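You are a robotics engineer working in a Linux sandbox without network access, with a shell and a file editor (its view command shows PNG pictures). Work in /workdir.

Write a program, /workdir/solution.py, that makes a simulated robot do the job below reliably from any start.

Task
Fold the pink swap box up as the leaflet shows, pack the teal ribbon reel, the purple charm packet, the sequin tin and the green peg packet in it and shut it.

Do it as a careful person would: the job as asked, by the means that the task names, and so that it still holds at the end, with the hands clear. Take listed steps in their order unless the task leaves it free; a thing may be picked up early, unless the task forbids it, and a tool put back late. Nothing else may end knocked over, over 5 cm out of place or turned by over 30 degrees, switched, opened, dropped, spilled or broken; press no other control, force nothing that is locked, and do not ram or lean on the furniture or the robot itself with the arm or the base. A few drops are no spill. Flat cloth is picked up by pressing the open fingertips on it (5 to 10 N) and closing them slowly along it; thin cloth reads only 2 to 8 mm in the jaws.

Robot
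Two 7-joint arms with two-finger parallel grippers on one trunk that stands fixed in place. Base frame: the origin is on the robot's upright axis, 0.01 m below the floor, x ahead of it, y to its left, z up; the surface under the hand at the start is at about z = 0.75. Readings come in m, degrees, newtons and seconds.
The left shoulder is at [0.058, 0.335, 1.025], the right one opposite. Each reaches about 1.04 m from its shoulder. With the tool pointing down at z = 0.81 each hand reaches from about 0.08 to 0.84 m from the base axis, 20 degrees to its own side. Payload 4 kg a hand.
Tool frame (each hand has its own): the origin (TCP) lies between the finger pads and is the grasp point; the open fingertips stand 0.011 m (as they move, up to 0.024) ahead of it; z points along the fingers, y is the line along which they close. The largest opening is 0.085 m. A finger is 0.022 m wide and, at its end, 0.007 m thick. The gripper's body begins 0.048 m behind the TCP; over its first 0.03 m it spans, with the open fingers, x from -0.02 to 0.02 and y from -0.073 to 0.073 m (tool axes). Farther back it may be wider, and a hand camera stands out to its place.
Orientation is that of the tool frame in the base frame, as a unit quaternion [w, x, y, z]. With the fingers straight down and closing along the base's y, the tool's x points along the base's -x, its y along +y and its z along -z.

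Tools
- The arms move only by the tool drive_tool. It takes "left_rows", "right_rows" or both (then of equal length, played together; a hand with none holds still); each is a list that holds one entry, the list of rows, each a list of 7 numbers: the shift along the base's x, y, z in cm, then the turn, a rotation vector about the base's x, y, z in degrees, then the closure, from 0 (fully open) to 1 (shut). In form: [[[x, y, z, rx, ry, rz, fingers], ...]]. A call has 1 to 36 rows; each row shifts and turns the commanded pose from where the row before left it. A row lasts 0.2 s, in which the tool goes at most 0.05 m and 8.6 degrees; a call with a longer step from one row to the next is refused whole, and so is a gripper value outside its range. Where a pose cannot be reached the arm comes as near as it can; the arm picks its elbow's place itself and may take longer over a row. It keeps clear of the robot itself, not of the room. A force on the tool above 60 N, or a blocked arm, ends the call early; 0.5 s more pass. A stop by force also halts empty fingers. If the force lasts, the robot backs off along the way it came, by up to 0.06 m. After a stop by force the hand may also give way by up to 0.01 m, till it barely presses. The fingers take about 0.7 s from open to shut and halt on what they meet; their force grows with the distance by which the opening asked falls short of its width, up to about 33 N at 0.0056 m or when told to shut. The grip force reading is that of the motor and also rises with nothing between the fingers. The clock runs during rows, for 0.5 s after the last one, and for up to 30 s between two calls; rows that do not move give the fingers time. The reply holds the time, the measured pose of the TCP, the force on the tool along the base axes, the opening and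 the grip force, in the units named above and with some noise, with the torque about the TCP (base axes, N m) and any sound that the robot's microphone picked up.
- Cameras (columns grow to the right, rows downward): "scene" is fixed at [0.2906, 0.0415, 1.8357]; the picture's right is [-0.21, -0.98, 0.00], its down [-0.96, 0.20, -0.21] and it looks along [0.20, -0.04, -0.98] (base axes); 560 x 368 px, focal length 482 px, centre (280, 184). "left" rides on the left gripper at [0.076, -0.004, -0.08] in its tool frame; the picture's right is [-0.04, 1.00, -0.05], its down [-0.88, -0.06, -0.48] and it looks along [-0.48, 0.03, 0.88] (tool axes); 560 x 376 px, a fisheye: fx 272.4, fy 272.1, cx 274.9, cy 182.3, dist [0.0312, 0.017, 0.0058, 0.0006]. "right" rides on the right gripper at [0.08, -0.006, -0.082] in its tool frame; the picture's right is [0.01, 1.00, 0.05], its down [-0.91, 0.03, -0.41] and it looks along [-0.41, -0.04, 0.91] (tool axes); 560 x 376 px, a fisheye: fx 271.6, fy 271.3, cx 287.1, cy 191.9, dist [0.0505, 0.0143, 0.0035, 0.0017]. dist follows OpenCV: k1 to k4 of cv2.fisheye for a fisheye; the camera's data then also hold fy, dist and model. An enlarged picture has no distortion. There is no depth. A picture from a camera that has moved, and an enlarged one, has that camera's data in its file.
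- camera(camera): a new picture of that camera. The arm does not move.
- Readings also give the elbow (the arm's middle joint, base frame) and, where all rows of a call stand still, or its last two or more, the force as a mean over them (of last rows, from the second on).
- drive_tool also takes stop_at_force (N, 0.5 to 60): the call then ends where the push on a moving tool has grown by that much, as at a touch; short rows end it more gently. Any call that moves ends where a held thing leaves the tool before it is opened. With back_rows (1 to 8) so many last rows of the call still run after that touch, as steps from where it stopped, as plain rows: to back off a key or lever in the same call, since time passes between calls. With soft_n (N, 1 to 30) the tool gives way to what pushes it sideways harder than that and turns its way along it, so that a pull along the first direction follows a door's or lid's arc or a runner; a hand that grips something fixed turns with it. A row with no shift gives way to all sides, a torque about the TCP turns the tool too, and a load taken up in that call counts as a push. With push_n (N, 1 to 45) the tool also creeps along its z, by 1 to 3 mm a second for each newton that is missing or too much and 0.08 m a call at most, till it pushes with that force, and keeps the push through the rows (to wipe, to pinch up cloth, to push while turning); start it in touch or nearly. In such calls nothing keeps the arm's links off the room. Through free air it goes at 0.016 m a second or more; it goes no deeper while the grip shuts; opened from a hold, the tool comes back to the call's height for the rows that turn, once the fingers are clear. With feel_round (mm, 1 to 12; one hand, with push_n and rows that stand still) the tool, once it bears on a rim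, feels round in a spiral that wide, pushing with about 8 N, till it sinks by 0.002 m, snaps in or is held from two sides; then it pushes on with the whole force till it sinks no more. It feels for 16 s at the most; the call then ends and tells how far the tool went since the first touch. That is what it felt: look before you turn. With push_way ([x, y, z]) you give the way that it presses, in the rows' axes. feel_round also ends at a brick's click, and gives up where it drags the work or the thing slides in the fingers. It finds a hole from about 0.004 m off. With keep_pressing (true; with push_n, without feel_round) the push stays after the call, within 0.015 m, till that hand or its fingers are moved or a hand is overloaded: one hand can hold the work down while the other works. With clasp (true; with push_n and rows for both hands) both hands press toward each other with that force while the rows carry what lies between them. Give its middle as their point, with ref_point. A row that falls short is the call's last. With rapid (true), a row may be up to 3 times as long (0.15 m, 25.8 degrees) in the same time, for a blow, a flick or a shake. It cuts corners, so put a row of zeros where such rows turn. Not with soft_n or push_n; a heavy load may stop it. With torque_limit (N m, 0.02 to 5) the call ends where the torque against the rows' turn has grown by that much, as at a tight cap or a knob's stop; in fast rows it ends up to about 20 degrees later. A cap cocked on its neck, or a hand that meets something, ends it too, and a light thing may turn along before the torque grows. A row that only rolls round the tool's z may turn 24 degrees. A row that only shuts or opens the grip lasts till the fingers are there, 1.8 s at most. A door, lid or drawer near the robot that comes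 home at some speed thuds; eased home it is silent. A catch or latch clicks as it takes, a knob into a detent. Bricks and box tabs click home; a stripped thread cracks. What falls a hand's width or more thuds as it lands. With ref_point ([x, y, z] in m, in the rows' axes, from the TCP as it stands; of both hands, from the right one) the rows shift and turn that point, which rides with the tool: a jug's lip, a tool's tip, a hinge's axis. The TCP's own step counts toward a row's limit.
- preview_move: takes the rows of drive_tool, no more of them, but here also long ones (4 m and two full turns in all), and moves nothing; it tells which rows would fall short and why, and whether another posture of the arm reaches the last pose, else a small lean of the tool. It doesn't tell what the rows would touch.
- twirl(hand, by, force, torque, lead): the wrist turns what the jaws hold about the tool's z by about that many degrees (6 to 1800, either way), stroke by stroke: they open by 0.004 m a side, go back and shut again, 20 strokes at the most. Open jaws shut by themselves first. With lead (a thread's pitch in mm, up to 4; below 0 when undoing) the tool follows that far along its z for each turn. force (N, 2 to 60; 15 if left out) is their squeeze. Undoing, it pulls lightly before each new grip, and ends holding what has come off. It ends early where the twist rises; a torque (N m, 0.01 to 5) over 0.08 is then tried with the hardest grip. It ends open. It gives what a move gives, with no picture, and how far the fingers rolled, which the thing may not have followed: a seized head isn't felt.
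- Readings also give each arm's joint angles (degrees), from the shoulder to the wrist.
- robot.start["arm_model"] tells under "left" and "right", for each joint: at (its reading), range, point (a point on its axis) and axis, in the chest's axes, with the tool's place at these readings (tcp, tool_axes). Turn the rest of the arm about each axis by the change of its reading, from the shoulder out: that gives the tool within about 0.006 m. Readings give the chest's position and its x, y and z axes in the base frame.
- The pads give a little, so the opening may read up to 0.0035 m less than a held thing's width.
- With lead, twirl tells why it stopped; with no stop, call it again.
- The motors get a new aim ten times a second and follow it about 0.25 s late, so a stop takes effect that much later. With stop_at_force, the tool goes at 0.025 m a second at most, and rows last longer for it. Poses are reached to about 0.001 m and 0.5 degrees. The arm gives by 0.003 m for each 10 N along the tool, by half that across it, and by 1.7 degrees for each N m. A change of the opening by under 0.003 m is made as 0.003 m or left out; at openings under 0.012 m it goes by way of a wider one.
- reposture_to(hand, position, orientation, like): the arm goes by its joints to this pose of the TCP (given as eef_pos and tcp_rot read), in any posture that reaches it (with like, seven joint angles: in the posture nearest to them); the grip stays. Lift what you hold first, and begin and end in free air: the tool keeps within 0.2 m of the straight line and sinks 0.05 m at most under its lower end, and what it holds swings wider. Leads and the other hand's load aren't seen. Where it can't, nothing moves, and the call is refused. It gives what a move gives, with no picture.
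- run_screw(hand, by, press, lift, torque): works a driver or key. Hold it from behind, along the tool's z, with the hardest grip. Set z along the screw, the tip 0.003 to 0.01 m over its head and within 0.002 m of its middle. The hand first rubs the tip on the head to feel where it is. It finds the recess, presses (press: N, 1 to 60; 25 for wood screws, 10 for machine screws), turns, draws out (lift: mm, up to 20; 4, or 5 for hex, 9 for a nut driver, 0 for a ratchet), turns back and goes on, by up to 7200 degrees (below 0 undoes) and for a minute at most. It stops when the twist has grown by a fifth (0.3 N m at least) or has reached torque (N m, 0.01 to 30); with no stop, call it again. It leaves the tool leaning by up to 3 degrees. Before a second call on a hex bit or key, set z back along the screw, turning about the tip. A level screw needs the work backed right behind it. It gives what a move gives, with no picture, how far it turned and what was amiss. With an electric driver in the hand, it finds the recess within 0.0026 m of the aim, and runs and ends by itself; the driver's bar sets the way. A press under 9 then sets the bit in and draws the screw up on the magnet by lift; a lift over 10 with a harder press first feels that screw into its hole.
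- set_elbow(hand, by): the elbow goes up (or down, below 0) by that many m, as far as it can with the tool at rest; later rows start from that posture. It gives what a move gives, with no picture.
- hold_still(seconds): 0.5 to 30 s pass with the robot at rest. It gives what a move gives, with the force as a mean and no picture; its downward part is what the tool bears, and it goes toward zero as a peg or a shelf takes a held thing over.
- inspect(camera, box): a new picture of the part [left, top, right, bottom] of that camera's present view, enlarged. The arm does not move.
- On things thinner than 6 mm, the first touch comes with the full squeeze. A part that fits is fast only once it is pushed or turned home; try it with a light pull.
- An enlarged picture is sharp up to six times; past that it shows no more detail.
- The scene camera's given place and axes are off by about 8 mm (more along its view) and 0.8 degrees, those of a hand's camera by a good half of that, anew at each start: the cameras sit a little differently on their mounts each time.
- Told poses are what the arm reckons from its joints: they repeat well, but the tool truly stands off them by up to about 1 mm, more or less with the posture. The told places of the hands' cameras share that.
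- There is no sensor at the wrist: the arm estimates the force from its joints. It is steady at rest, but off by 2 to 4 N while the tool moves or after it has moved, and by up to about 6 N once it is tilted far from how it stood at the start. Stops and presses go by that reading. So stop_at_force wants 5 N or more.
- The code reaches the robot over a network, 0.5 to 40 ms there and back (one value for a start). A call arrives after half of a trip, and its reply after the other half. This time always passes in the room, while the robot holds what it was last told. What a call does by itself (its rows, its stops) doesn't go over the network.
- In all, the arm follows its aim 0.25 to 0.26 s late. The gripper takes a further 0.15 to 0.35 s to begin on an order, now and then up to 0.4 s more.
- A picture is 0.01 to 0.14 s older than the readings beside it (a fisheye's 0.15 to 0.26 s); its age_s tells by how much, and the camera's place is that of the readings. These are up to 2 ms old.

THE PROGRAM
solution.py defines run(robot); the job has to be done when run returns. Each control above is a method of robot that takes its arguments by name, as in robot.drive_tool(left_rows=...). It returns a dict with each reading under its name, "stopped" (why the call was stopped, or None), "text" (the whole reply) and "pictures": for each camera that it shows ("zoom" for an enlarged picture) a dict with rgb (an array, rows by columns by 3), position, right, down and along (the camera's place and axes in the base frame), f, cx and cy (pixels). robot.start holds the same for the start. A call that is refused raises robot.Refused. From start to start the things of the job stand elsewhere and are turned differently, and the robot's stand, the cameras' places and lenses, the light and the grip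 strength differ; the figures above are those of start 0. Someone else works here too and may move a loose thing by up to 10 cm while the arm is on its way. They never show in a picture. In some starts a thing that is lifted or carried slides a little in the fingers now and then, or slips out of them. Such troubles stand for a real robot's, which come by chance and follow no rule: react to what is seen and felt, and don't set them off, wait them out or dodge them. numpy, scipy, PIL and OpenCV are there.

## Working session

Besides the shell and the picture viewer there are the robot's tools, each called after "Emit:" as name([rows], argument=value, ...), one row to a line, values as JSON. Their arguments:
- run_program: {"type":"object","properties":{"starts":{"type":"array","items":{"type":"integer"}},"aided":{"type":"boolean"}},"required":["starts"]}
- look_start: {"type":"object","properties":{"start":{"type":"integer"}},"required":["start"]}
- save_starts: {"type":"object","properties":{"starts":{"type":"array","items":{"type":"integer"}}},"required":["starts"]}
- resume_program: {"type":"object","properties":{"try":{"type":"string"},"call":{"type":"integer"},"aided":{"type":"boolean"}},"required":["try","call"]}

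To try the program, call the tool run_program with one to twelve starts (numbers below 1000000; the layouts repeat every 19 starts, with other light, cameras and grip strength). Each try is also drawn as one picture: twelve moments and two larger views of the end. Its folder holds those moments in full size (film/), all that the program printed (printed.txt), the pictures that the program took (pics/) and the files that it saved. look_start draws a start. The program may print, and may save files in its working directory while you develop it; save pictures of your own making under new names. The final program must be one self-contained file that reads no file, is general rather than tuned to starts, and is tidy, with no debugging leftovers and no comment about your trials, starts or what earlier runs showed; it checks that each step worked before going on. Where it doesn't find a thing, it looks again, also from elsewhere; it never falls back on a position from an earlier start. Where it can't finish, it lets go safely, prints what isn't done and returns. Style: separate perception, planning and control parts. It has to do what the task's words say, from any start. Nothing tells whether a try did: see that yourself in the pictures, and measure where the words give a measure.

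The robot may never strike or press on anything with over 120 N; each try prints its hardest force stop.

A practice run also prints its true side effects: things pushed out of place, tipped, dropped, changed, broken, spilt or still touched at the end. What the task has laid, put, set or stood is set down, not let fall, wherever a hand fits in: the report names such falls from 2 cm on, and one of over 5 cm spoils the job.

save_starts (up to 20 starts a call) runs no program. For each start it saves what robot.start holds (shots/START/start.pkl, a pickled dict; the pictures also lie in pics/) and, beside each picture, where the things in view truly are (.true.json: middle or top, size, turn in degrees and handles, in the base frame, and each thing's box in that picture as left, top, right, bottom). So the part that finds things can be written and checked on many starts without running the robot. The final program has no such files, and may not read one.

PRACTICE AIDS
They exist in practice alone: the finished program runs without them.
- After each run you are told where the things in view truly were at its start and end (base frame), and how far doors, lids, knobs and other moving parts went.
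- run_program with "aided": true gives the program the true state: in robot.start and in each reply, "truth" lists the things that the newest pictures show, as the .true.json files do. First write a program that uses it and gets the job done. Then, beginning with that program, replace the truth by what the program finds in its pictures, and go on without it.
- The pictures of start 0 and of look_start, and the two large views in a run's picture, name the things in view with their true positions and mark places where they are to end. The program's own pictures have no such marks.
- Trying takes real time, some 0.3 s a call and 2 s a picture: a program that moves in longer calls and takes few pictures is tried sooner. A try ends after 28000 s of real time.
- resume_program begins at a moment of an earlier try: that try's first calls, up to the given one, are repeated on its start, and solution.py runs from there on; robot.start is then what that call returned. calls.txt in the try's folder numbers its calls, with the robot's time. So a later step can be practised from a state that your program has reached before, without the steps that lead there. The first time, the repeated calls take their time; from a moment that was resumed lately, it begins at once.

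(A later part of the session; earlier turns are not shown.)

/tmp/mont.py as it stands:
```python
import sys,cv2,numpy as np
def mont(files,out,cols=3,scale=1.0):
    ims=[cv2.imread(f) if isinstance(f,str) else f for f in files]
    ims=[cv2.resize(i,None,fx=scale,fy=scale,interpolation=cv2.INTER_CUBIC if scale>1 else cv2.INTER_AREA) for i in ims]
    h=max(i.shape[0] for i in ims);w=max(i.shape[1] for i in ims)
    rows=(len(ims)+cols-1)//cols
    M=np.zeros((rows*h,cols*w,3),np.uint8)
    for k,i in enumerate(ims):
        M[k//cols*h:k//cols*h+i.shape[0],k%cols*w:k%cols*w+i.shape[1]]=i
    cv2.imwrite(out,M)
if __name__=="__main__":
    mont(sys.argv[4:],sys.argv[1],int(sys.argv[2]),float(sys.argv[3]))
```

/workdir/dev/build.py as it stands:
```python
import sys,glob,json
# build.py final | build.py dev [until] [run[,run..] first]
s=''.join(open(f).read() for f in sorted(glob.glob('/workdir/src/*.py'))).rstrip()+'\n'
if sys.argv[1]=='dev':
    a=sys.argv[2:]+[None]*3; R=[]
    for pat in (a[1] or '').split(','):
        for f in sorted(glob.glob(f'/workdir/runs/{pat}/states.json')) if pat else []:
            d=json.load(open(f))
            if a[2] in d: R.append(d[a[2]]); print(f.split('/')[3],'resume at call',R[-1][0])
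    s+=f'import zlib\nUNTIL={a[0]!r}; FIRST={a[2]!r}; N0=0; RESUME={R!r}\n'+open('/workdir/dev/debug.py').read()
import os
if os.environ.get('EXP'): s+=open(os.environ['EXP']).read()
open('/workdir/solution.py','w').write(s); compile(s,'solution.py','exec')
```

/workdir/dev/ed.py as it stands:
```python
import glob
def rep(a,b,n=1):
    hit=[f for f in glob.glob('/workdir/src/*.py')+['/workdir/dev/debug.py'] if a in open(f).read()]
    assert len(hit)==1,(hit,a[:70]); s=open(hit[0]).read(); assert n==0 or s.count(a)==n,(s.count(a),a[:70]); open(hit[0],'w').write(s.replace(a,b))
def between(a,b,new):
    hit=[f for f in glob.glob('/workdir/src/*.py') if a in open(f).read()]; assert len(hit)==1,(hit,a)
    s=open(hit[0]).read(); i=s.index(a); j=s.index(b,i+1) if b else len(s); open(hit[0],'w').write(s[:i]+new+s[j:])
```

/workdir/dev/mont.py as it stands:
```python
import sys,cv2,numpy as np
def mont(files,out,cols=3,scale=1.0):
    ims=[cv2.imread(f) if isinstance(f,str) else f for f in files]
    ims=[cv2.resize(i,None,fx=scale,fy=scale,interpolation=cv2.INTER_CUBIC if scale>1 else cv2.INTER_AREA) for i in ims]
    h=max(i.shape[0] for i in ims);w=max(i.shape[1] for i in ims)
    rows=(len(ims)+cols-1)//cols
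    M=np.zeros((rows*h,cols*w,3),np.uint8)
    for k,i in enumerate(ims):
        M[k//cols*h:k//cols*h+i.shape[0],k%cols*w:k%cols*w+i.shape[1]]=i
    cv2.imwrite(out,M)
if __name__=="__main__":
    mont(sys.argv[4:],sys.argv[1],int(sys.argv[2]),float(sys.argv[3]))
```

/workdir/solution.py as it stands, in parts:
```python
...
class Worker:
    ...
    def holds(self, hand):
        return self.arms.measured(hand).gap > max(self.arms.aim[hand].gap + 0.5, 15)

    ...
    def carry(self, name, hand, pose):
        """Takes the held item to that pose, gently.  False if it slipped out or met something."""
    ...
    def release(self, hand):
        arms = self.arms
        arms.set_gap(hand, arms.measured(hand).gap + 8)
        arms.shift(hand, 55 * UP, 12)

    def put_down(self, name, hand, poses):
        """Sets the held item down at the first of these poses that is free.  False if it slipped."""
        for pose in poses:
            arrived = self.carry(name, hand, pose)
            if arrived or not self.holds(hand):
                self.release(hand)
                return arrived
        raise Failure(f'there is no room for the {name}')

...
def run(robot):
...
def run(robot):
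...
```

```bash
cd /workdir && python3 - <<'E'
exec(open('dev/ed.py').read())
rep('''        """Sets the held item down at the first of these poses that is free.  False if it slipped."""
        for pose in poses:
            arrived = self.carry(name, hand, pose)
            if arrived or not self.holds(hand):
                self.release(hand)
                return arrived
''','''        """Sets the held item down at the first of these poses that is free, unless it slips."""
        for pose in poses:
            if self.carry(name, hand, pose):
                return self.release(hand)
            if not self.holds(hand):
                print(f'The {name} slipped out of the fingers.')
                return self.release(hand)
''')
E
python3 dev/build.py final && python3 dev/smoke.py 3 | tail -4 && diff dev/solution_074.py solution.py; cp solution.py dev/solution_082.py
```

```text
0 ok
1 ok
2 ['Stopped: the box cannot be made out. Not done: shut the lid']
1174c1174
<         """Sets the held item down at the first of these poses that is free.  False if it slipped."""
---
>         """Sets the held item down at the first of these poses that is free, unless it slips."""
1176,1179c1176,1180
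<             arrived = self.carry(name, hand, pose)
<             if arrived or not self.holds(hand):
<                 self.release(hand)
<                 return arrived
---
>             if self.carry(name, hand, pose):
>                 return self.release(hand)
>             if not self.holds(hand):
>                 print(f'The {name} slipped out of the fingers.')
>                 return self.release(hand)
1375a1377
>             self.ease_pin(BACK)
```

Emit:
run_program(starts=[200,201,202,203,204,205,206,207,208,209])

```text
start 200: the program ran to its end; ended at 897 s after 423 calls; force stops 0; side effects: none; picture: runs/082_start200/film.png
truly, at the start (base frame, m): pink swap box middle [0.484, -0.096, 0.744], turned -20.0 degrees; teal ribbon reel middle [0.745, -0.366, 0.752], turned 37.0 degrees; pink swap box inside top [0.484, -0.094, 0.746], turned -20.0 degrees; purple charm packet middle [0.494, 0.484, 0.752], turned 62.0 degrees; sequin tin middle [0.48, 0.365, 0.753], turned -105.0 degrees; green peg packet middle [0.454, -0.385, 0.752], turned -6.0 degrees; pink swap box right front ear middle [0.544, -0.237, 0.744], turned to -0.0 degrees (shut 90.0, open 0.0); pink swap box front wall middle [0.446, -0.2, 0.744], turned to -0.0 degrees (shut 90.0, open 0.0); pink swap box wall top middle [0.436, -0.225, 0.744], turned to -0.0 degrees (shut 90.0, open 0.0); pink swap box inner wall middle [0.427, -0.251, 0.744], turned to 0.0 degrees (shut 90.0, open 0.0); pink swap box left lid wing middle [0.469, 0.143, 0.744], turned to 0.0 degrees (shut 90.0, open 0.0); pink swap box right side middle [0.583, -0.132, 0.744], turned to 0.0 degrees (shut 90.0, open 0.0); pink swap box left front ear middle [0.346, -0.165, 0.744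], turned to -0.0 degrees (shut 90.0, open 0.0); pink swap box left back ear middle [0.423, 0.044, 0.744], turned to 0.0 degrees (shut 90.0, open 0.0); pink swap box lid middle [0.558, 0.108, 0.744], turned to 0.0 degrees (shut 90.0, open 0.0); pink swap box lid flap middle [0.593, 0.202, 0.744], turned to 0.0 degrees (shut 90.0, open 0.0)
truly, at the end (base frame, m): pink swap box middle [0.428, -0.048, 0.744], turned -2.0 degrees; teal ribbon reel middle [0.47, -0.017, 0.755], turned 38.0 degrees; pink swap box inside top [0.428, -0.047, 0.746], turned -2.0 degrees; purple charm packet middle [0.461, -0.083, 0.755], turned -2.0 degrees; sequin tin middle [0.389, -0.011, 0.756], turned -130.0 degrees; green peg packet middle [0.393, -0.08, 0.755], turned -2.0 degrees; pink swap box wall top middle [0.425, -0.132, 0.792], turned to 91.7 degrees (shut 90.0, open 0.0); pink swap box front wall middle [0.425, -0.135, 0.768], turned to 89.5 degrees (shut 90.0, open 0.0); pink swap box right front ear middle [0.477, -0.134, 0.768], turned to 89.6 degrees (shut 90.0, open 0.0); pink swap box inner wall middle [0.425, -0.129, 0.768], turned to 88.8 degrees (shut 90.0, open 0.0); pink swap box lid flap middle [0.425, -0.124, 0.77], turned to 84.8 degrees (shut 90.0, open 0.0); pink swap box lid middle [0.428, -0.041, 0.791], turned to 93.4 degrees (shut 90.0, open 0.0); pink swap box right side middle [0.51, -0.051, 0.768], turned to 90.1 degrees (shut 90.0, open 0.0); pink swap box right lid wing middle [0.504, -0.047, 0.772], turned to 95.1 degrees (shut 90.0, open 0.0); pink swap box back wall middle [0.431, 0.039, 0.768], turned to 87.4 degrees (shut 90.0, open 0.0); pink swap box left lid wing middle [0.353, -0.041, 0.772], turned to 95.3 degrees (shut 90.0, open 0.0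)
truly, parts that move: pink swap box right front ear turns from 90 (shut) to 0 (open) degrees: -0 at the start, -68.2 to 162.2 on the way, 89.6 at the end; pink swap box front wall turns from 90 (shut) to 0 (open) degrees: -0 at the start, -0.1 to 90.8 on the way, 89.5 at the end; pink swap box wall top turns from 90 (shut) to 0 (open) degrees: -0 at the start, -0 to 97.3 on the way, 91.7 at the end; pink swap box inner wall turns from 90 (shut) to 0 (open) degrees: 0 at the start, 0 to 108.8 on the way, 88.8 at the end; pink swap box left lid wing turns from 90 (shut) to 0 (open) degrees: 0 at the start, 0 to 159.9 on the way, 95.3 at the end; pink swap box right side turns from 90 (shut) to 0 (open) degrees: 0 at the start, 0 to 157.6 on the way, 90.1 at the end; pink swap box left front ear turns from 90 (shut) to 0 (open) degrees: -0 at the start, -62.1 to 161.9 on the way, 89.6 at the end; pink swap box left back ear turns from 90 (shut) to 0 (open) degrees: 0 at the start, -62.1 to 160.7 on the way, 89.4 at the end

start 201: the program ran to its end; ended at 997 s after 482 calls; force stops 0; side effects: none; picture: runs/082_start201/film.png
truly, at the start (base frame, m): pink swap box middle [0.55, 0.12, 0.748], turned -145.0 degrees; teal ribbon reel middle [0.622, -0.252, 0.756], turned 84.0 degrees; pink swap box inside top [0.551, 0.118, 0.749], turned -145.0 degrees; purple charm packet middle [0.514, 0.512, 0.756], turned -59.0 degrees; sequin tin middle [0.473, -0.148, 0.757], turned 66.0 degrees; green peg packet middle [0.616, 0.403, 0.755], turned -43.0 degrees; pink swap box right lid wing middle [0.595, -0.115, 0.748], turned to 0.0 degrees (shut 90.0, open 0.0); pink swap box right back ear middle [0.525, -0.031, 0.748], turned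 to 0.0 degrees (shut 90.0, open 0.0); pink swap box left front ear middle [0.573, 0.272, 0.748], turned to -0.0 degrees (shut 90.0, open 0.0); pink swap box lid middle [0.672, -0.058, 0.748], turned to 0.0 degrees (shut 90.0, open 0.0); pink swap box back wall middle [0.613, 0.029, 0.748], turned to -0.0 degrees (shut 90.0, open 0.0); pink swap box inner wall middle [0.456, 0.256, 0.748], turned to 0.0 degrees (shut 90.0, open 0.0); pink swap box wall top middle [0.472, 0.234, 0.748], turned to -0.0 degrees (shut 90.0, open 0.0); pink swap box right side middle [0.463, 0.06, 0.748], turned to 0.0 degrees (shut 90.0, open 0.0); pink swap box lid flap middle [0.73, -0.142, 0.748], turned to 0.0 degrees (shut 90.0, open 0.0); pink swap box front wall middle [0.487, 0.211, 0.748], turned to -0.0 degrees (shut 90.0, open 0.0)
truly, at the end (base frame, m): pink swap box middle [0.517, 0.045, 0.748], turned -179.0 degrees; pink swap box inside top [0.517, 0.043, 0.749], turned -179.0 degrees; pink swap box wall top middle [0.516, 0.129, 0.796], turned to 89.9 degrees (shut 90.0, open 0.0); pink swap box front wall middle [0.516, 0.132, 0.772], turned to 89.5 degrees (shut 90.0, open 0.0); pink swap box inner wall middle [0.516, 0.125, 0.772], turned to 90.7 degrees (shut 90.0, open 0.0); pink swap box lid flap middle [0.516, 0.121, 0.777], turned to 85.7 degrees (shut 90.0, open 0.0); pink swap box lid middle [0.517, 0.038, 0.796], turned to 92.5 degrees (shut 90.0, open 0.0); pink swap box right side middle [0.436, 0.044, 0.772], turned to 90.2 degrees (shut 90.0, open 0.0); pink swap box right lid wing middle [0.441, 0.04, 0.778], turned to 93.5 degrees (shut 90.0, open 0.0); pink swap box back wall middle [0.518, -0.043, 0.772], turned to 87.3 degrees (shut 90.0, open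 0.0); pink swap box left lid wing middle [0.594, 0.042, 0.777], turned to 90.8 degrees (shut 90.0, open 0.0); pink swap box left side middle [0.598, 0.046, 0.772], turned to 90.0 degrees (shut 90.0, open 0.0)
truly, parts that move: pink swap box right lid wing turns from 90 (shut) to 0 (open) degrees: 0 at the start, 0 to 157.7 on the way, 93.5 at the end; pink swap box right back ear turns from 90 (shut) to 0 (open) degrees: 0 at the start, -58.6 to 159.3 on the way, 89.4 at the end; pink swap box left front ear turns from 90 (shut) to 0 (open) degrees: -0 at the start, -65.3 to 159 on the way, 89.6 at the end; pink swap box lid turns from 90 (shut) to 0 (open) degrees: 0 at the start, -2.4 to 92.5 on the way, 92.5 at the end; pink swap box back wall turns from 90 (shut) to 0 (open) degrees: -0 at the start, -0.1 to 90.5 on the way, 87.3 at the end; pink swap box inner wall turns from 90 (shut) to 0 (open) degrees: 0 at the start, 0 to 108.8 on the way, 90.7 at the end; pink swap box wall top turns from 90 (shut) to 0 (open) degrees: -0 at the start, -0.4 to 98.4 on the way, 89.9 at the end; pink swap box right side turns from 90 (shut) to 0 (open) degrees: 0 at the start, 0 to 154.6 on the way, 90.2 at the end
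The green peg packet slipped out of the fingers.

start 202: the program ran to its end; ended at 987 s after 467 calls; force stops 0; side effects: none; picture: runs/082_start202/film.png
truly, at the start (base frame, m): pink swap box middle [0.502, 0.056, 0.733], turned 171.0 degrees; teal ribbon reel middle [0.709, 0.387, 0.741], turned 100.0 degrees; pink swap box inside top [0.502, 0.054, 0.734], turned 171.0 degrees; purple charm packet middle [0.603, -0.313, 0.741], turned 100.0 degrees; sequin tin middle [0.744, -0.311, 0.741], turned 29.0 degrees; green peg packet middle [0.437, 0.433, 0.741], turned 29.0 degrees; pink swap box lid middle [0.468, -0.157, 0.733], turned to 0.0 degrees (shut 90.0, open 0.0); pink swap box inner wall middle [0.528, 0.219, 0.733], turned to 0.0 degrees (shut 90.0, open 0.0); pink swap box wall top middle [0.523, 0.193, 0.733], turned to -0.0 degrees (shut 90.0, open 0.0); pink swap box right lid wing middle [0.373, -0.146, 0.733], turned to 0.0 degrees (shut 90.0, open 0.0); pink swap box front wall middle [0.519, 0.166, 0.733], turned to -0.0 degrees (shut 90.0, open 0.0); pink swap box back wall middle [0.485, -0.053, 0.733], turned to -0.0 degrees (shut 90.0, open 0.0); pink swap box right front ear middle [0.415, 0.184, 0.733], turned to -0.0 degrees (shut 90.0, open 0.0); pink swap box right back ear middle [0.38, -0.036, 0.733], turned to 0.0 degrees (shut 90.0, open 0.0); pink swap box lid flap middle [0.452, -0.257, 0.733], turned to 0.0 degrees (shut 90.0, open 0.0); pink swap box left lid wing middle [0.562, -0.175, 0.733], turned to 0.0 degrees (shut 90.0, open 0.0)
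truly, at the end (base frame, m): pink swap box inside top [0.472, 0.049, 0.734], turned -176.0 degrees; pink swap box wall top middle [0.467, 0.134, 0.781], turned to 90.2 degrees (shut 90.0, open 0.0); pink swap box front wall middle [0.467, 0.137, 0.757], turned to 89.5 degrees (shut 90.0, open 0.0); pink swap box inner wall middle [0.467, 0.131, 0.757], turned to 90.3 degrees (shut 90.0, open 0.0); pink swap box lid flap middle [0.467, 0.126, 0.762], turned to 85.7 degrees (shut 90.0, open 0.0); pink swap box lid middle [0.472, 0.044, 0.781], turned to 92.5 degrees (shut 90.0, open 0.0); pink swap box right lid wing middle [0.396, 0.042, 0.763], turned to 93.2 degrees (shut 90.0, open 0.0); pink swap box right side middle [0.391, 0.046, 0.757], turned to 90.0 degrees (shut 90.0, open 0.0); pink swap box left lid wing middle [0.548, 0.051, 0.763], turned to 94.2 degrees (shut 90.0, open 0.0); pink swap box left side middle [0.553, 0.056, 0.757], turned to 90.0 degrees (shut 90.0, open 0.0); pink swap box back wall middle [0.477, -0.037, 0.757], turned to 87.3 degrees (shut 90.0, open 0.0)
truly, parts that move: pink swap box lid turns from 90 (shut) to 0 (open) degrees: 0 at the start, -2.1 to 92.5 on the way, 92.5 at the end; pink swap box inner wall turns from 90 (shut) to 0 (open) degrees: 0 at the start, 0 to 108.4 on the way, 90.3 at the end; pink swap box wall top turns from 90 (shut) to 0 (open) degrees: -0 at the start, -0.1 to 97.1 on the way, 90.2 at the end; pink swap box right lid wing turns from 90 (shut) to 0 (open) degrees: 0 at the start, 0 to 157 on the way, 93.2 at the end; pink swap box front wall turns from 90 (shut) to 0 (open) degrees: -0 at the start, -0.1 to 90.6 on the way, 89.5 at the end; pink swap box back wall turns from 90 (shut) to 0 (open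) degrees: -0 at the start, -0.1 to 90.5 on the way, 87.3 at the end; pink swap box right front ear turns from 90 (shut) to 0 (open) degrees: -0 at the start, -49.7 to 158.4 on the way, 89.6 at the end; pink swap box right back ear turns from 90 (shut) to 0 (open) degrees: 0 at the start, -49.7 to 159.6 on the way, 89.4 at the end

start 203: the program ran to its end; ended at 924 s after 427 calls; force stops 0; side effects: none; picture: runs/082_start203/film.png
truly, at the start (base frame, m): pink swap box middle [0.562, 0.046, 0.747], turned 16.0 degrees; teal ribbon reel middle [0.639, -0.229, 0.754], turned -65.0 degrees; pink swap box inside top [0.562, 0.047, 0.748], turned 16.0 degrees; purple charm packet middle [0.715, -0.443, 0.755], turned -29.0 degrees; sequin tin middle [0.695, 0.368, 0.755], turned -113.0 degrees; green peg packet middle [0.488, 0.444, 0.754], turned 50.0 degrees; pink swap box left front ear middle [0.491, -0.091, 0.747], turned to -0.0 degrees (shut 90.0, open 0.0); pink swap box inner wall middle [0.606, -0.113, 0.747], turned to 0.0 degrees (shut 90.0, open 0.0); pink swap box wall top middle [0.599, -0.087, 0.747], turned to -0.0 degrees (shut 90.0, open 0.0); pink swap box front wall middle [0.592, -0.061, 0.747], turned to -0.0 degrees (shut 90.0, open 0.0); pink swap box left side middle [0.46, 0.017, 0.747], turned to 0.0 degrees (shut 90.0, open 0.0); pink swap box lid middle [0.504, 0.254, 0.747], turned to 0.0 degrees (shut 90.0, open 0.0); pink swap box right front ear middle [0.694, -0.034, 0.747], turned to -0.0 degrees (shut 90.0, open 0.0); pink swap box lid flap middle [0.477, 0.351, 0.747], turned to 0.0 degrees (shut 90.0, open 0.0); pink swap box left lid wing middle [0.411, 0.231, 0.747], turned to 0.0 degrees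 (shut 90.0, open 0.0); pink swap box right lid wing middle [0.595, 0.283, 0.747], turned to 0.0 degrees (shut 90.0, open 0.0)
truly, at the end (base frame, m): pink swap box middle [0.461, -0.039, 0.747], turned -4.0 degrees; teal ribbon reel middle [0.503, -0.01, 0.757], turned -66.0 degrees; pink swap box inside top [0.461, -0.037, 0.748], turned -4.0 degrees; purple charm packet middle [0.492, -0.075, 0.758], turned -4.0 degrees; sequin tin middle [0.423, -0.002, 0.758], turned -121.0 degrees; green peg packet middle [0.422, -0.07, 0.757], turned -4.0 degrees; pink swap box wall top middle [0.454, -0.122, 0.795], turned to 91.3 degrees (shut 90.0, open 0.0); pink swap box front wall middle [0.454, -0.126, 0.771], turned to 89.5 degrees (shut 90.0, open 0.0); pink swap box inner wall middle [0.454, -0.119, 0.771], turned to 89.2 degrees (shut 90.0, open 0.0); pink swap box lid flap middle [0.455, -0.114, 0.775], turned to 85.4 degrees (shut 90.0, open 0.0); pink swap box right front ear middle [0.506, -0.126, 0.771], turned to 89.6 degrees (shut 90.0, open 0.0); pink swap box left front ear middle [0.402, -0.118, 0.771], turned to 89.6 degrees (shut 90.0, open 0.0); pink swap box lid middle [0.461, -0.032, 0.795], turned to 92.8 degrees (shut 90.0, open 0.0); pink swap box back wall middle [0.467, 0.048, 0.771], turned to 87.4 degrees (shut 90.0, open 0.0); pink swap box left back ear middle [0.413, 0.048, 0.771], turned to 89.4 degrees (shut 90.0, open 0.0); pink swap box right lid wing middle [0.537, -0.041, 0.776], turned to 91.3 degrees (shut 90.0, open 0.0)
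truly, parts that move: pink swap box left front ear turns from 90 (shut) to 0 (open) degrees: -0 at the start, -62.7 to 161.3 on the way, 89.6 at the end; pink swap box inner wall turns from 90 (shut) to 0 (open) degrees: 0 at the start, 0 to 108.5 on the way, 89.2 at the end; pink swap box wall top turns from 90 (shut) to 0 (open) degrees: -0 at the start, -0.1 to 97.1 on the way, 91.3 at the end; pink swap box front wall turns from 90 (shut) to 0 (open) degrees: -0 at the start, -0.1 to 90.7 on the way, 89.5 at the end; pink swap box left side turns from 90 (shut) to 0 (open) degrees: 0 at the start, 0 to 155.8 on the way, 89.9 at the end; pink swap box lid turns from 90 (shut) to 0 (open) degrees: 0 at the start, -2 to 92.9 on the way, 92.8 at the end; pink swap box right front ear turns from 90 (shut) to 0 (open) degrees: -0 at the start, -68.4 to 158.6 on the way, 89.6 at the end; pink swap box lid flap turns from 90 (shut) to 0 (open) degrees: 0 at the start, 0 to 109.5 on the way, 85.4 at the end
The teal ribbon reel slipped out of the fingers.

start 204: the program ran to its end; ended at 946 s after 445 calls; force stops 0; side effects: none; picture: runs/082_start204/film.png
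truly, at the start (base frame, m): pink swap box middle [0.52, 0.113, 0.744], turned 162.0 degrees; teal ribbon reel middle [0.549, 0.36, 0.752], turned -75.0 degrees; pink swap box inside top [0.52, 0.112, 0.745], turned 162.0 degrees; purple charm packet middle [0.814, -0.235, 0.751], turned -134.0 degrees; sequin tin middle [0.637, 0.348, 0.752], turned 94.0 degrees; green peg packet middle [0.635, -0.285, 0.752], turned 116.0 degrees; pink swap box left lid wing middle [0.543, -0.125, 0.744], turned to 0.0 degrees (shut 90.0, open 0.0); pink swap box lid middle [0.453, -0.093, 0.744], turned to 0.0 degrees (shut 90.0, open 0.0); pink swap box lid flap middle [0.422, -0.188, 0.744], turned to 0.0 degrees (shut 90.0, open 0.0); pink swap box left back ear middle [0.587, -0.024, 0.744], turned to 0.0 degrees (shut 90.0, open 0.0); pink swap box back wall middle [0.486, 0.008, 0.744], turned to -0.0 degrees (shut 90.0, open 0.0); pink swap box right front ear middle [0.455, 0.253, 0.744], turned to -0.0 degrees (shut 90.0, open 0.0); pink swap box right lid wing middle [0.362, -0.066, 0.744], turned to 0.0 degrees (shut 90.0, open 0.0); pink swap box front wall middle [0.555, 0.218, 0.744], turned to -0.0 degrees (shut 90.0, open 0.0); pink swap box wall top middle [0.563, 0.244, 0.744], turned to -0.0 degrees (shut 90.0, open 0.0); pink swap box inner wall middle [0.572, 0.27, 0.744], turned to 0.0 degrees (shut 90.0, open 0.0)
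truly, at the end (base frame, m): pink swap box inside top [0.429, 0.044, 0.745], turned -176.0 degrees; pink swap box wall top middle [0.422, 0.129, 0.792], turned to 90.7 degrees (shut 90.0, open 0.0); pink swap box front wall middle [0.422, 0.132, 0.768], turned to 89.5 degrees (shut 90.0, open 0.0); pink swap box left front ear middle [0.474, 0.133, 0.768], turned to 89.6 degrees (shut 90.0, open 0.0); pink swap box inner wall middle [0.423, 0.126, 0.768], turned to 89.8 degrees (shut 90.0, open 0.0); pink swap box lid flap middle [0.423, 0.121, 0.77], turned to 84.6 degrees (shut 90.0, open 0.0); pink swap box lid middle [0.429, 0.039, 0.79], turned to 93.6 degrees (shut 90.0, open 0.0); pink swap box left side middle [0.51, 0.052, 0.768], turned to 90.1 degrees (shut 90.0, open 0.0); pink swap box left lid wing middle [0.504, 0.047, 0.772], turned to 94.9 degrees (shut 90.0, open 0.0); pink swap box back wall middle [0.435, -0.042, 0.768], turned to 87.4 degrees (shut 90.0, open 0.0); pink swap box right lid wing middle [0.353, 0.036, 0.772], turned to 93.6 degrees (shut 90.0, open 0.0); pink swap box right side middle [0.347, 0.04, 0.768], turned to 90.0 degrees (shut 90.0, open 0.0)
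truly, parts that move: pink swap box left lid wing turns from 90 (shut) to 0 (open) degrees: 0 at the start, 0 to 159.2 on the way, 94.9 at the end; pink swap box lid turns from 90 (shut) to 0 (open) degrees: 0 at the start, -1.9 to 93.6 on the way, 93.6 at the end; pink swap box lid flap turns from 90 (shut) to 0 (open) degrees: 0 at the start, 0 to 113.2 on the way, 84.6 at the end; pink swap box left back ear turns from 90 (shut) to 0 (open) degrees: 0 at the start, -68.3 to 158.2 on the way, 89.4 at the end; pink swap box back wall turns from 90 (shut) to 0 (open) degrees: -0 at the start, -0 to 90.5 on the way, 87.4 at the end; pink swap box right front ear turns from 90 (shut) to 0 (open) degrees: -0 at the start, -54.3 to 162.8 on the way, 89.6 at the end; pink swap box right lid wing turns from 90 (shut) to 0 (open) degrees: 0 at the start, 0 to 157.1 on the way, 93.6 at the end; pink swap box front wall turns from 90 (shut) to 0 (open) degrees: -0 at the start, -0.1 to 90.8 on the way, 89.5 at the end

start 205: the program ran to its end; ended at 1075 s after 504 calls; force stops 0; side effects: none; picture: runs/082_start205/film.png
truly, at the start (base frame, m): pink swap box middle [0.579, 0.137, 0.733], turned -150.0 degrees; teal ribbon reel middle [0.511, 0.514, 0.741], turned -2.0 degrees; pink swap box inside top [0.58, 0.136, 0.735], turned -150.0 degrees; purple charm packet middle [0.384, 0.374, 0.741], turned 8.0 degrees; sequin tin middle [0.561, -0.271, 0.742], turned 42.0 degrees; green peg packet middle [0.725, -0.219, 0.741], turned -169.0 degrees; pink swap box right lid wing middle [0.607, -0.101, 0.733], turned to 0.0 degrees (shut 90.0, open 0.0); pink swap box right back ear middle [0.544, -0.011, 0.733], turned to 0.0 degrees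 (shut 90.0, open 0.0); pink swap box inner wall middle [0.496, 0.28, 0.733], turned to 0.0 degrees (shut 90.0, open 0.0); pink swap box wall top middle [0.51, 0.257, 0.733], turned to -0.0 degrees (shut 90.0, open 0.0); pink swap box left front ear middle [0.614, 0.287, 0.733], turned to -0.0 degrees (shut 90.0, open 0.0); pink swap box front wall middle [0.524, 0.233, 0.733], turned to -0.0 degrees (shut 90.0, open 0.0); pink swap box lid middle [0.688, -0.05, 0.733], turned to 0.0 degrees (shut 90.0, open 0.0); pink swap box back wall middle [0.635, 0.041, 0.733], turned to -0.0 degrees (shut 90.0, open 0.0); pink swap box right front ear middle [0.432, 0.181, 0.733], turned to -0.0 degrees (shut 90.0, open 0.0); pink swap box lid flap middle [0.739, -0.137, 0.733], turned to 0.0 degrees (shut 90.0, open 0.0)
truly, at the end (base frame, m): pink swap box inside top [0.537, 0.046, 0.735], turned -179.0 degrees; pink swap box wall top middle [0.536, 0.131, 0.781], turned to 89.9 degrees (shut 90.0, open 0.0); pink swap box front wall middle [0.536, 0.134, 0.758], turned to 89.5 degrees (shut 90.0, open 0.0); pink swap box inner wall middle [0.536, 0.128, 0.758], turned to 90.7 degrees (shut 90.0, open 0.0); pink swap box lid flap middle [0.536, 0.123, 0.761], turned to 85.2 degrees (shut 90.0, open 0.0); pink swap box right side middle [0.455, 0.047, 0.758], turned to 90.5 degrees (shut 90.0, open 0.0); pink swap box right lid wing middle [0.461, 0.043, 0.762], turned to 93.8 degrees (shut 90.0, open 0.0); pink swap box lid middle [0.537, 0.041, 0.781], turned to 93.0 degrees (shut 90.0, open 0.0); pink swap box back wall middle [0.537, -0.04, 0.758], turned to 87.4 degrees (shut 90.0, open 0.0); pink swap box left lid wing middle [0.613, 0.044, 0.762], turned to 93.2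 degrees (shut 90.0, open 0.0); pink swap box left side middle [0.618, 0.048, 0.758], turned to 89.7 degrees (shut 90.0, open 0.0)
truly, parts that move: pink swap box right lid wing turns from 90 (shut) to 0 (open) degrees: 0 at the start, 0 to 158.3 on the way, 93.8 at the end; pink swap box right back ear turns from 90 (shut) to 0 (open) degrees: 0 at the start, -60 to 160.2 on the way, 89.4 at the end; pink swap box inner wall turns from 90 (shut) to 0 (open) degrees: 0 at the start, 0 to 109.1 on the way, 90.7 at the end; pink swap box wall top turns from 90 (shut) to 0 (open) degrees: -0 at the start, -0 to 97.4 on the way, 89.9 at the end; pink swap box left front ear turns from 90 (shut) to 0 (open) degrees: -0 at the start, -62.9 to 161.3 on the way, 89.6 at the end; pink swap box front wall turns from 90 (shut) to 0 (open) degrees: -0 at the start, -0.1 to 90.5 on the way, 89.5 at the end; pink swap box lid turns from 90 (shut) to 0 (open) degrees: 0 at the start, -2.3 to 93 on the way, 93 at the end; pink swap box back wall turns from 90 (shut) to 0 (open) degrees: -0 at the start, -0 to 90.5 on the way, 87.4 at the end

start 206: the program ran to its end; ended at 969 s after 467 calls; force stops 0; side effects: none; picture: runs/082_start206/film.png
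truly, at the start (base frame, m): pink swap box middle [0.482, 0.017, 0.74], turned -150.0 degrees; teal ribbon reel middle [0.474, 0.262, 0.748], turned -112.0 degrees; pink swap box inside top [0.483, 0.016, 0.741], turned -150.0 degrees; purple charm packet middle [0.484, -0.36, 0.747], turned -49.0 degrees; sequin tin middle [0.706, 0.224, 0.747], turned 162.0 degrees; green peg packet middle [0.455, -0.531, 0.748], turned 117.0 degrees; pink swap box right lid wing middle [0.508, -0.221, 0.74], turned to 0.0 degrees (shut 90.0, open 0.0); pink swap box right back ear middle [0.445, -0.131, 0.74], turned to 0.0 degrees (shut 90.0, open 0.0); pink swap box lid middle [0.589, -0.171, 0.74], turned to 0.0 degrees (shut 90.0, open 0.0); pink swap box lid flap middle [0.639, -0.258, 0.74], turned to 0.0 degrees (shut 90.0, open 0.0); pink swap box back wall middle [0.537, -0.079, 0.74], turned to -0.0 degrees (shut 90.0, open 0.0); pink swap box front wall middle [0.427, 0.113, 0.74], turned to -0.0 degrees (shut 90.0, open 0.0); pink swap box left lid wing middle [0.674, -0.126, 0.74], turned to 0.0 degrees (shut 90.0, open 0.0); pink swap box wall top middle [0.413, 0.137, 0.74], turned to -0.0 degrees (shut 90.0, open 0.0); pink swap box right side middle [0.39, -0.035, 0.74], turned to 0.0 degrees (shut 90.0, open 0.0); pink swap box inner wall middle [0.4, 0.161, 0.74], turned to 0.0 degrees (shut 90.0, open 0.0)
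truly, at the end (base frame, m): pink swap box middle [0.445, 0.041, 0.74], turned -180.0 degrees; pink swap box inside top [0.445, 0.04, 0.741], turned -180.0 degrees; pink swap box wall top middle [0.444, 0.125, 0.788], turned to 90.8 degrees (shut 90.0, open 0.0); pink swap box front wall middle [0.444, 0.128, 0.764], turned to 89.5 degrees (shut 90.0, open 0.0); pink swap box inner wall middle [0.444, 0.122, 0.764], turned to 89.7 degrees (shut 90.0, open 0.0); pink swap box lid flap middle [0.444, 0.117, 0.766], turned to 84.8 degrees (shut 90.0, open 0.0); pink swap box left front ear middle [0.497, 0.125, 0.764], turned to 89.6 degrees (shut 90.0, open 0.0); pink swap box lid middle [0.445, 0.034, 0.787], turned to 93.4 degrees (shut 90.0, open 0.0); pink swap box back wall middle [0.446, -0.046, 0.764], turned to 87.4 degrees (shut 90.0, open 0.0); pink swap box right side middle [0.363, 0.041, 0.764], turned to 90.0 degrees (shut 90.0, open 0.0); pink swap box right lid wing middle [0.369, 0.037, 0.768], turned to 93.3 degrees (shut 90.0, open 0.0); pink swap box left side middle [0.527, 0.042, 0.764], turned to 89.8 degrees (shut 90.0, open 0.0); pink swap box left lid wing middle [0.522, 0.038, 0.768], turned to 91.6 degrees (shut 90.0, open 0.0)
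truly, parts that move: pink swap box right lid wing turns from 90 (shut) to 0 (open) degrees: 0 at the start, 0 to 156.7 on the way, 93.3 at the end; pink swap box right back ear turns from 90 (shut) to 0 (open) degrees: 0 at the start, -53.1 to 160.1 on the way, 89.4 at the end; pink swap box lid turns from 90 (shut) to 0 (open) degrees: 0 at the start, -1.5 to 93.4 on the way, 93.4 at the end; pink swap box lid flap turns from 90 (shut) to 0 (open) degrees: 0 at the start, 0 to 112.8 on the way, 84.8 at the end; pink swap box back wall turns from 90 (shut) to 0 (open) degrees: -0 at the start, -0.2 to 90.5 on the way, 87.4 at the end; pink swap box front wall turns from 90 (shut) to 0 (open) degrees: -0 at the start, -0.1 to 90.7 on the way, 89.5 at the end; pink swap box left lid wing turns from 90 (shut) to 0 (open) degrees: 0 at the start, 0 to 154 on the way, 91.6 at the end; pink swap box wall top turns from 90 (shut) to 0 (open) degrees: -0 at the start, -0 to 96.9 on the way, 90.8 at the end
The sequin tin slipped out of the fingers.

start 207: the program ran to its end; ended at 956 s after 453 calls; force stops 0; side effects: none; picture: runs/082_start207/film.png
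truly, at the start (base frame, m): pink swap box middle [0.584, 0.108, 0.748], turned 155.0 degrees; teal ribbon reel middle [0.654, 0.38, 0.757], turned 154.0 degrees; pink swap box inside top [0.583, 0.107, 0.75], turned 155.0 degrees; purple charm packet middle [0.607, -0.225, 0.755], turned -50.0 degrees; sequin tin middle [0.431, 0.22, 0.756], turned -102.0 degrees; green peg packet middle [0.559, -0.328, 0.755], turned -18.0 degrees; pink swap box lid flap middle [0.447, -0.178, 0.748], turned to 0.0 degrees (shut 90.0, open 0.0); pink swap box left lid wing middle [0.575, -0.131, 0.748], turned to 0.0 degrees (shut 90.0, open 0.0); pink swap box lid middle [0.491, -0.087, 0.748], turned to 0.0 degrees (shut 90.0, open 0.0); pink swap box right lid wing middle [0.403, -0.049, 0.748], turned to 0.0 degrees (shut 90.0, open 0.0); pink swap box left back ear middle [0.631, -0.037, 0.748], turned to 0.0 degrees (shut 90.0, open 0.0); pink swap box back wall middle [0.536, 0.008, 0.748], turned to -0.0 degrees (shut 90.0, open 0.0); pink swap box right back ear middle [0.441, 0.054, 0.748], turned to 0.0 degrees (shut 90.0, open 0.0); pink swap box right side middle [0.488, 0.154, 0.748], turned to 0.0 degrees (shut 90.0, open 0.0); pink swap box right front ear middle [0.537, 0.255, 0.748], turned to -0.0 degrees (shut 90.0, open 0.0); pink swap box left side middle [0.679, 0.063, 0.748], turned to 0.0 degrees (shut 90.0, open 0.0)
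truly, at the end (base frame, m): pink swap box inside top [0.461, 0.046, 0.75], turned -177.0 degrees; pink swap box wall top middle [0.456, 0.131, 0.796], turned to 91.0 degrees (shut 90.0, open 0.0); pink swap box front wall middle [0.455, 0.134, 0.772], turned to 89.5 degrees (shut 90.0, open 0.0); pink swap box inner wall middle [0.456, 0.128, 0.772], turned to 89.5 degrees (shut 90.0, open 0.0); pink swap box lid flap middle [0.456, 0.123, 0.773], turned to 84.4 degrees (shut 90.0, open 0.0); pink swap box lid middle [0.461, 0.041, 0.794], turned to 93.8 degrees (shut 90.0, open 0.0); pink swap box back wall middle [0.466, -0.04, 0.772], turned to 87.5 degrees (shut 90.0, open 0.0); pink swap box right side middle [0.379, 0.043, 0.772], turned to 89.9 degrees (shut 90.0, open 0.0); pink swap box right lid wing middle [0.385, 0.039, 0.776], turned to 93.6 degrees (shut 90.0, open 0.0); pink swap box left side middle [0.542, 0.053, 0.772], turned to 90.2 degrees (shut 90.0, open 0.0); pink swap box left lid wing middle [0.537, 0.048, 0.776], turned to 93.3 degrees (shut 90.0, open 0.0)
truly, parts that move: pink swap box lid flap turns from 90 (shut) to 0 (open) degrees: 0 at the start, 0 to 108.4 on the way, 84.4 at the end; pink swap box left lid wing turns from 90 (shut) to 0 (open) degrees: 0 at the start, 0 to 157 on the way, 93.3 at the end; pink swap box lid turns from 90 (shut) to 0 (open) degrees: 0 at the start, -2.2 to 93.8 on the way, 93.8 at the end; pink swap box right lid wing turns from 90 (shut) to 0 (open) degrees: 0 at the start, 0 to 157.5 on the way, 93.6 at the end; pink swap box left back ear turns from 90 (shut) to 0 (open) degrees: 0 at the start, -68.3 to 158.4 on the way, 89.4 at the end; pink swap box back wall turns from 90 (shut) to 0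 (open) degrees: -0 at the start, -0 to 90.5 on the way, 87.5 at the end; pink swap box right back ear turns from 90 (shut) to 0 (open) degrees: 0 at the start, -46.5 to 158.2 on the way, 89.4 at the end; pink swap box right side turns from 90 (shut) to 0 (open) degrees: 0 at the start, 0 to 151.2 on the way, 89.9 at the end

start 208: the program ran to its end; ended at 1032 s after 474 calls; force stops 1, the hardest at 60 N; side effects: none; picture: runs/082_start208/film.png
truly, at the start (base frame, m): pink swap box middle [0.496, 0.243, 0.747], turned -170.0 degrees; teal ribbon reel middle [0.331, 0.603, 0.754], turned -108.0 degrees; pink swap box inside top [0.496, 0.241, 0.748], turned -170.0 degrees; purple charm packet middle [0.375, 0.028, 0.755], turned -67.0 degrees; sequin tin middle [0.644, -0.121, 0.755], turned -52.0 degrees; green peg packet middle [0.404, 0.517, 0.754], turned 35.0 degrees; pink swap box right lid wing middle [0.44, 0.01, 0.747], turned to 0.0 degrees (shut 90.0, open 0.0); pink swap box right back ear middle [0.411, 0.116, 0.747], turned to 0.0 degrees (shut 90.0, open 0.0); pink swap box lid middle [0.533, 0.03, 0.747], turned to 0.0 degrees (shut 90.0, open 0.0); pink swap box lid flap middle [0.551, -0.07, 0.747], turned to 0.0 degrees (shut 90.0, open 0.0); pink swap box back wall middle [0.515, 0.133, 0.747], turned to -0.0 degrees (shut 90.0, open 0.0); pink swap box inner wall middle [0.467, 0.405, 0.747], turned to 0.0 degrees (shut 90.0, open 0.0); pink swap box wall top middle [0.471, 0.379, 0.747], turned to -0.0 degrees (shut 90.0, open 0.0); pink swap box right side middle [0.392, 0.224, 0.747], turned to 0.0 degrees (shut 90.0, open 0.0); pink swap box front wall middle [0.476, 0.352, 0.747], turned to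 -0.0 degrees (shut 90.0, open 0.0); pink swap box left lid wing middle [0.628, 0.043, 0.747], turned to 0.0 degrees (shut 90.0, open 0.0)
truly, at the end (base frame, m): pink swap box middle [0.445, 0.044, 0.747], turned -179.0 degrees; pink swap box wall top middle [0.443, 0.128, 0.795], turned to 91.4 degrees (shut 90.0, open 0.0); pink swap box front wall middle [0.443, 0.131, 0.771], turned to 89.5 degrees (shut 90.0, open 0.0); pink swap box lid flap middle [0.443, 0.12, 0.776], turned to 85.8 degrees (shut 90.0, open 0.0); pink swap box inner wall middle [0.443, 0.124, 0.771], turned to 89.2 degrees (shut 90.0, open 0.0); pink swap box left front ear middle [0.495, 0.129, 0.77], turned to 89.6 degrees (shut 90.0, open 0.0); pink swap box lid middle [0.445, 0.037, 0.795], turned to 92.4 degrees (shut 90.0, open 0.0); pink swap box back wall middle [0.447, -0.044, 0.771], turned to 87.3 degrees (shut 90.0, open 0.0); pink swap box left lid wing middle [0.521, 0.042, 0.777], turned to 93.1 degrees (shut 90.0, open 0.0); pink swap box right lid wing middle [0.369, 0.039, 0.777], turned to 94.0 degrees (shut 90.0, open 0.0); pink swap box left side middle [0.526, 0.046, 0.771], turned to 90.9 degrees (shut 90.0, open 0.0); pink swap box right side middle [0.363, 0.042, 0.771], turned to 90.2 degrees (shut 90.0, open 0.0); leaflet middle [0.819, 0.231, 0.878], turned -88.0 degrees
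truly, parts that move: pink swap box right lid wing turns from 90 (shut) to 0 (open) degrees: 0 at the start, 0 to 157.8 on the way, 94 at the end; pink swap box right back ear turns from 90 (shut) to 0 (open) degrees: 0 at the start, -60.3 to 158.1 on the way, 89.4 at the end; pink swap box lid turns from 90 (shut) to 0 (open) degrees: 0 at the start, -2.2 to 92.4 on the way, 92.4 at the end; pink swap box lid flap turns from 90 (shut) to 0 (open) degrees: 0 at the start, 0 to 112.1 on the way, 85.8 at the end; pink swap box back wall turns from 90 (shut) to 0 (open) degrees: -0 at the start, -0 to 90.5 on the way, 87.3 at the end; pink swap box inner wall turns from 90 (shut) to 0 (open) degrees: 0 at the start, 0 to 108.3 on the way, 89.2 at the end; pink swap box wall top turns from 90 (shut) to 0 (open) degrees: -0 at the start, -0 to 97.4 on the way, 91.4 at the end; pink swap box right side turns from 90 (shut) to 0 (open) degrees: 0 at the start, 0 to 155.1 on the way, 90.2 at the end

start 209: the program ran to its end; ended at 958 s after 454 calls; force stops 0; side effects: none; picture: runs/082_start209/film.png
truly, at the start (base frame, m): pink swap box middle [0.48, 0.058, 0.751], turned -176.0 degrees; teal ribbon reel middle [0.595, 0.382, 0.759], turned 146.0 degrees; pink swap box inside top [0.48, 0.057, 0.753], turned -176.0 degrees; purple charm packet middle [0.643, -0.376, 0.759], turned -118.0 degrees; sequin tin middle [0.426, 0.412, 0.76], turned 52.0 degrees; green peg packet middle [0.497, -0.311, 0.758], turned 176.0 degrees; pink swap box inner wall middle [0.47, 0.223, 0.751], turned to 0.0 degrees (shut 90.0, open 0.0); pink swap box wall top middle [0.471, 0.196, 0.751], turned to -0.0 degrees (shut 90.0, open 0.0); pink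 swap box front wall middle [0.473, 0.169, 0.751], turned to -0.0 degrees (shut 90.0, open 0.0); pink swap box right front ear middle [0.368, 0.164, 0.751], turned to -0.0 degrees (shut 90.0, open 0.0); pink swap box right lid wing middle [0.398, -0.167, 0.751], turned to 0.0 degrees (shut 90.0, open 0.0); pink swap box left front ear middle [0.578, 0.177, 0.751], turned to -0.0 degrees (shut 90.0, open 0.0); pink swap box lid middle [0.493, -0.158, 0.751], turned to 0.0 degrees (shut 90.0, open 0.0); pink swap box lid flap middle [0.5, -0.258, 0.751], turned to 0.0 degrees (shut 90.0, open 0.0); pink swap box right back ear middle [0.382, -0.058, 0.751], turned to 0.0 degrees (shut 90.0, open 0.0); pink swap box back wall middle [0.487, -0.052, 0.751], turned to -0.0 degrees (shut 90.0, open 0.0)
truly, at the end (base frame, m): pink swap box inside top [0.454, 0.047, 0.753], turned -179.0 degrees; pink swap box wall top middle [0.452, 0.133, 0.799], turned to 90.6 degrees (shut 90.0, open 0.0); pink swap box front wall middle [0.452, 0.136, 0.776], turned to 89.5 degrees (shut 90.0, open 0.0); pink swap box inner wall middle [0.452, 0.129, 0.776], turned to 89.9 degrees (shut 90.0, open 0.0); pink swap box lid flap middle [0.453, 0.125, 0.777], turned to 84.6 degrees (shut 90.0, open 0.0); pink swap box left front ear middle [0.504, 0.133, 0.775], turned to 89.6 degrees (shut 90.0, open 0.0); pink swap box lid middle [0.454, 0.042, 0.798], turned to 93.6 degrees (shut 90.0, open 0.0); pink swap box right side middle [0.373, 0.048, 0.776], turned to 91.0 degrees (shut 90.0, open 0.0); pink swap box back wall middle [0.455, -0.039, 0.776], turned to 87.4 degrees (shut 90.0, open 0.0); pink swap box left side middle [0.535, 0.05, 0.776], turned to 90.5 degrees (shut 90.0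, open 0.0); pink swap box left lid wing middle [0.53, 0.046, 0.779], turned to 91.5 degrees (shut 90.0, open 0.0)
truly, parts that move: pink swap box inner wall turns from 90 (shut) to 0 (open) degrees: 0 at the start, 0 to 108 on the way, 89.9 at the end; pink swap box wall top turns from 90 (shut) to 0 (open) degrees: -0 at the start, -0.1 to 97.2 on the way, 90.6 at the end; pink swap box front wall turns from 90 (shut) to 0 (open) degrees: -0 at the start, -0.1 to 90.9 on the way, 89.5 at the end; pink swap box right front ear turns from 90 (shut) to 0 (open) degrees: -0 at the start, -64.3 to 161 on the way, 89.6 at the end; pink swap box right lid wing turns from 90 (shut) to 0 (open) degrees: 0 at the start, 0 to 152.7 on the way, 90.4 at the end; pink swap box left front ear turns from 90 (shut) to 0 (open) degrees: -0 at the start, -65.9 to 158.8 on the way, 89.6 at the end; pink swap box lid turns from 90 (shut) to 0 (open) degrees: 0 at the start, -1.7 to 93.6 on the way, 93.6 at the end; pink swap box lid flap turns from 90 (shut) to 0 (open) degrees: 0 at the start, 0 to 104.2 on the way, 84.6 at the end
```

```bash
cd /workdir; grep -n -i "random\|rng" dev/smoke.py | cut -c1-200; grep -c Stopped runs/082_*/printed.txt | tr '\n' ' '; echo; for s in 207 208 209; do echo -n "$s holds: "; grep hold_still runs/082_start$s/calls.txt | awk '{printf "%s(%ss) ",$1,$2}'; echo; done; cmp solution.py runs/082_start208/solution.py && echo same; python3 - <<'E'
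import glob,subprocess
F=[]
for k in (-3,-1):
    for s in range(200,210):
        F.append(sorted(glob.glob(f'runs/082_start{s}/pics/*.png'))[k])
subprocess.run(['python3','dev/mont.py','v/m.png','5','0.5']+F)
E
```

```text
1:# runs solution.py against a kinematic mock with stubbed vision; random failures exercise the retry paths
2:import sys,io,contextlib,pickle,os,glob,json,random,traceback,numpy as np,cv2
17:        return dict(s.s,stopped='x' if random.random()<s.p/8 else None,text='heard: click, click')
24:    random.seed(t); p=0 if t==0 else .15; G={}; exec(compile(src,'/workdir/solution.py','exec'),G); pre='_' if '_track' in G else ''
28:        return box.folded({n:good(n,*r) if random.random()>p else random.uniform(*r) for n,r in ranges.items()}),(.7 if random.random()>p else .1)
34:        return G['Item'](*cache[name])._replace(place=grid.points.mean((0,1))) if random.random()>p else None
runs/082_start200/printed.txt:0 runs/082_start201/printed.txt:0 runs/082_start202/printed.txt:0 runs/082_start203/printed.txt:0 runs/082_start204/printed.txt:0 runs/082_start205/printed.txt:0 runs/082_start206/printed.txt:0 runs/082_start207/printed.txt:0 runs/082_start208/printed.txt:0 runs/082_start209/printed.txt:0 
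207 holds: 83(178.3s) 121(264.9s) 205(449.1s) 250(546.2s) 280(621.6s) 295(664.7s) 416(883.4s) 
208 holds: 69(163.0s) 107(252.7s) 195(454.2s) 219(505.4s) 264(601.2s) 293(676.1s) 308(719.0s) 437(958.5s) 
209 holds: 70(155.8s) 108(242.7s) 192(427.2s) 240(527.8s) 271(605.5s) 286(649.2s) 416(885.6s) 
same
```

View /workdir/v/m.png

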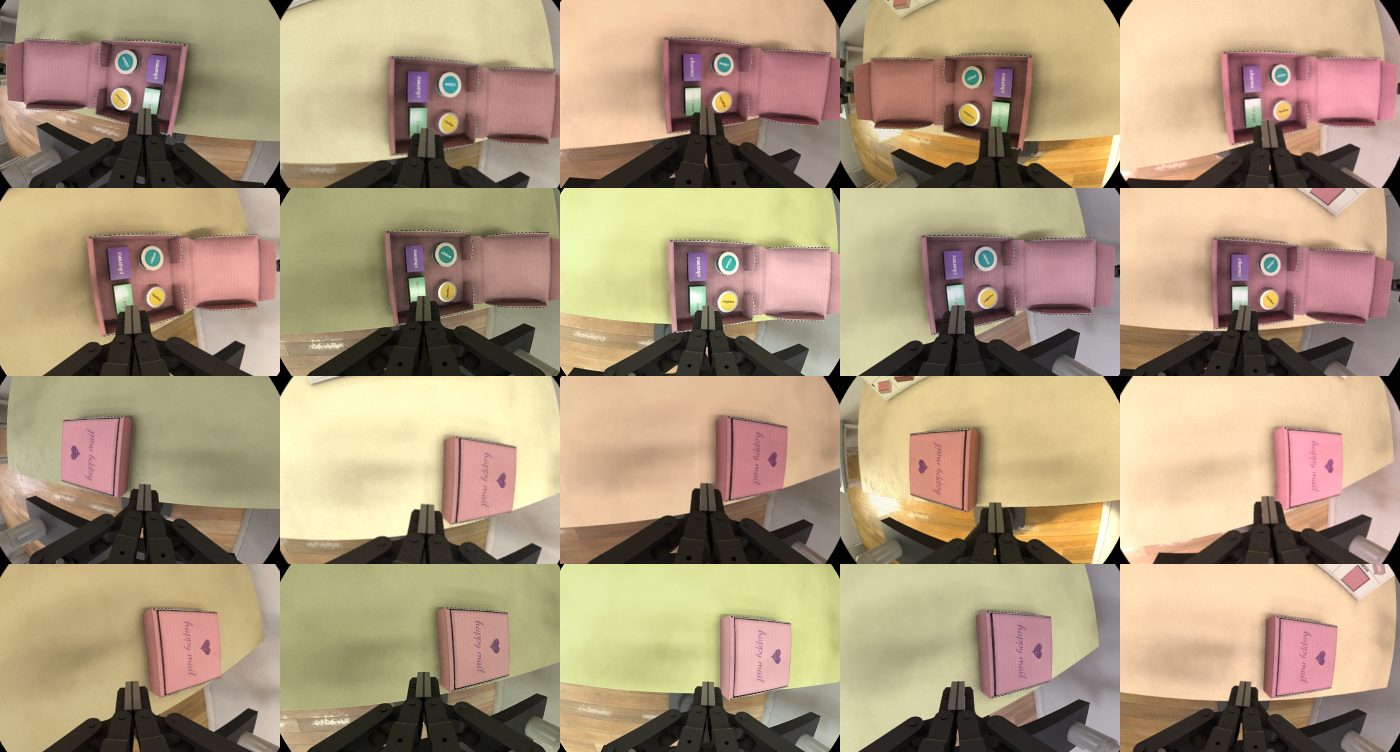

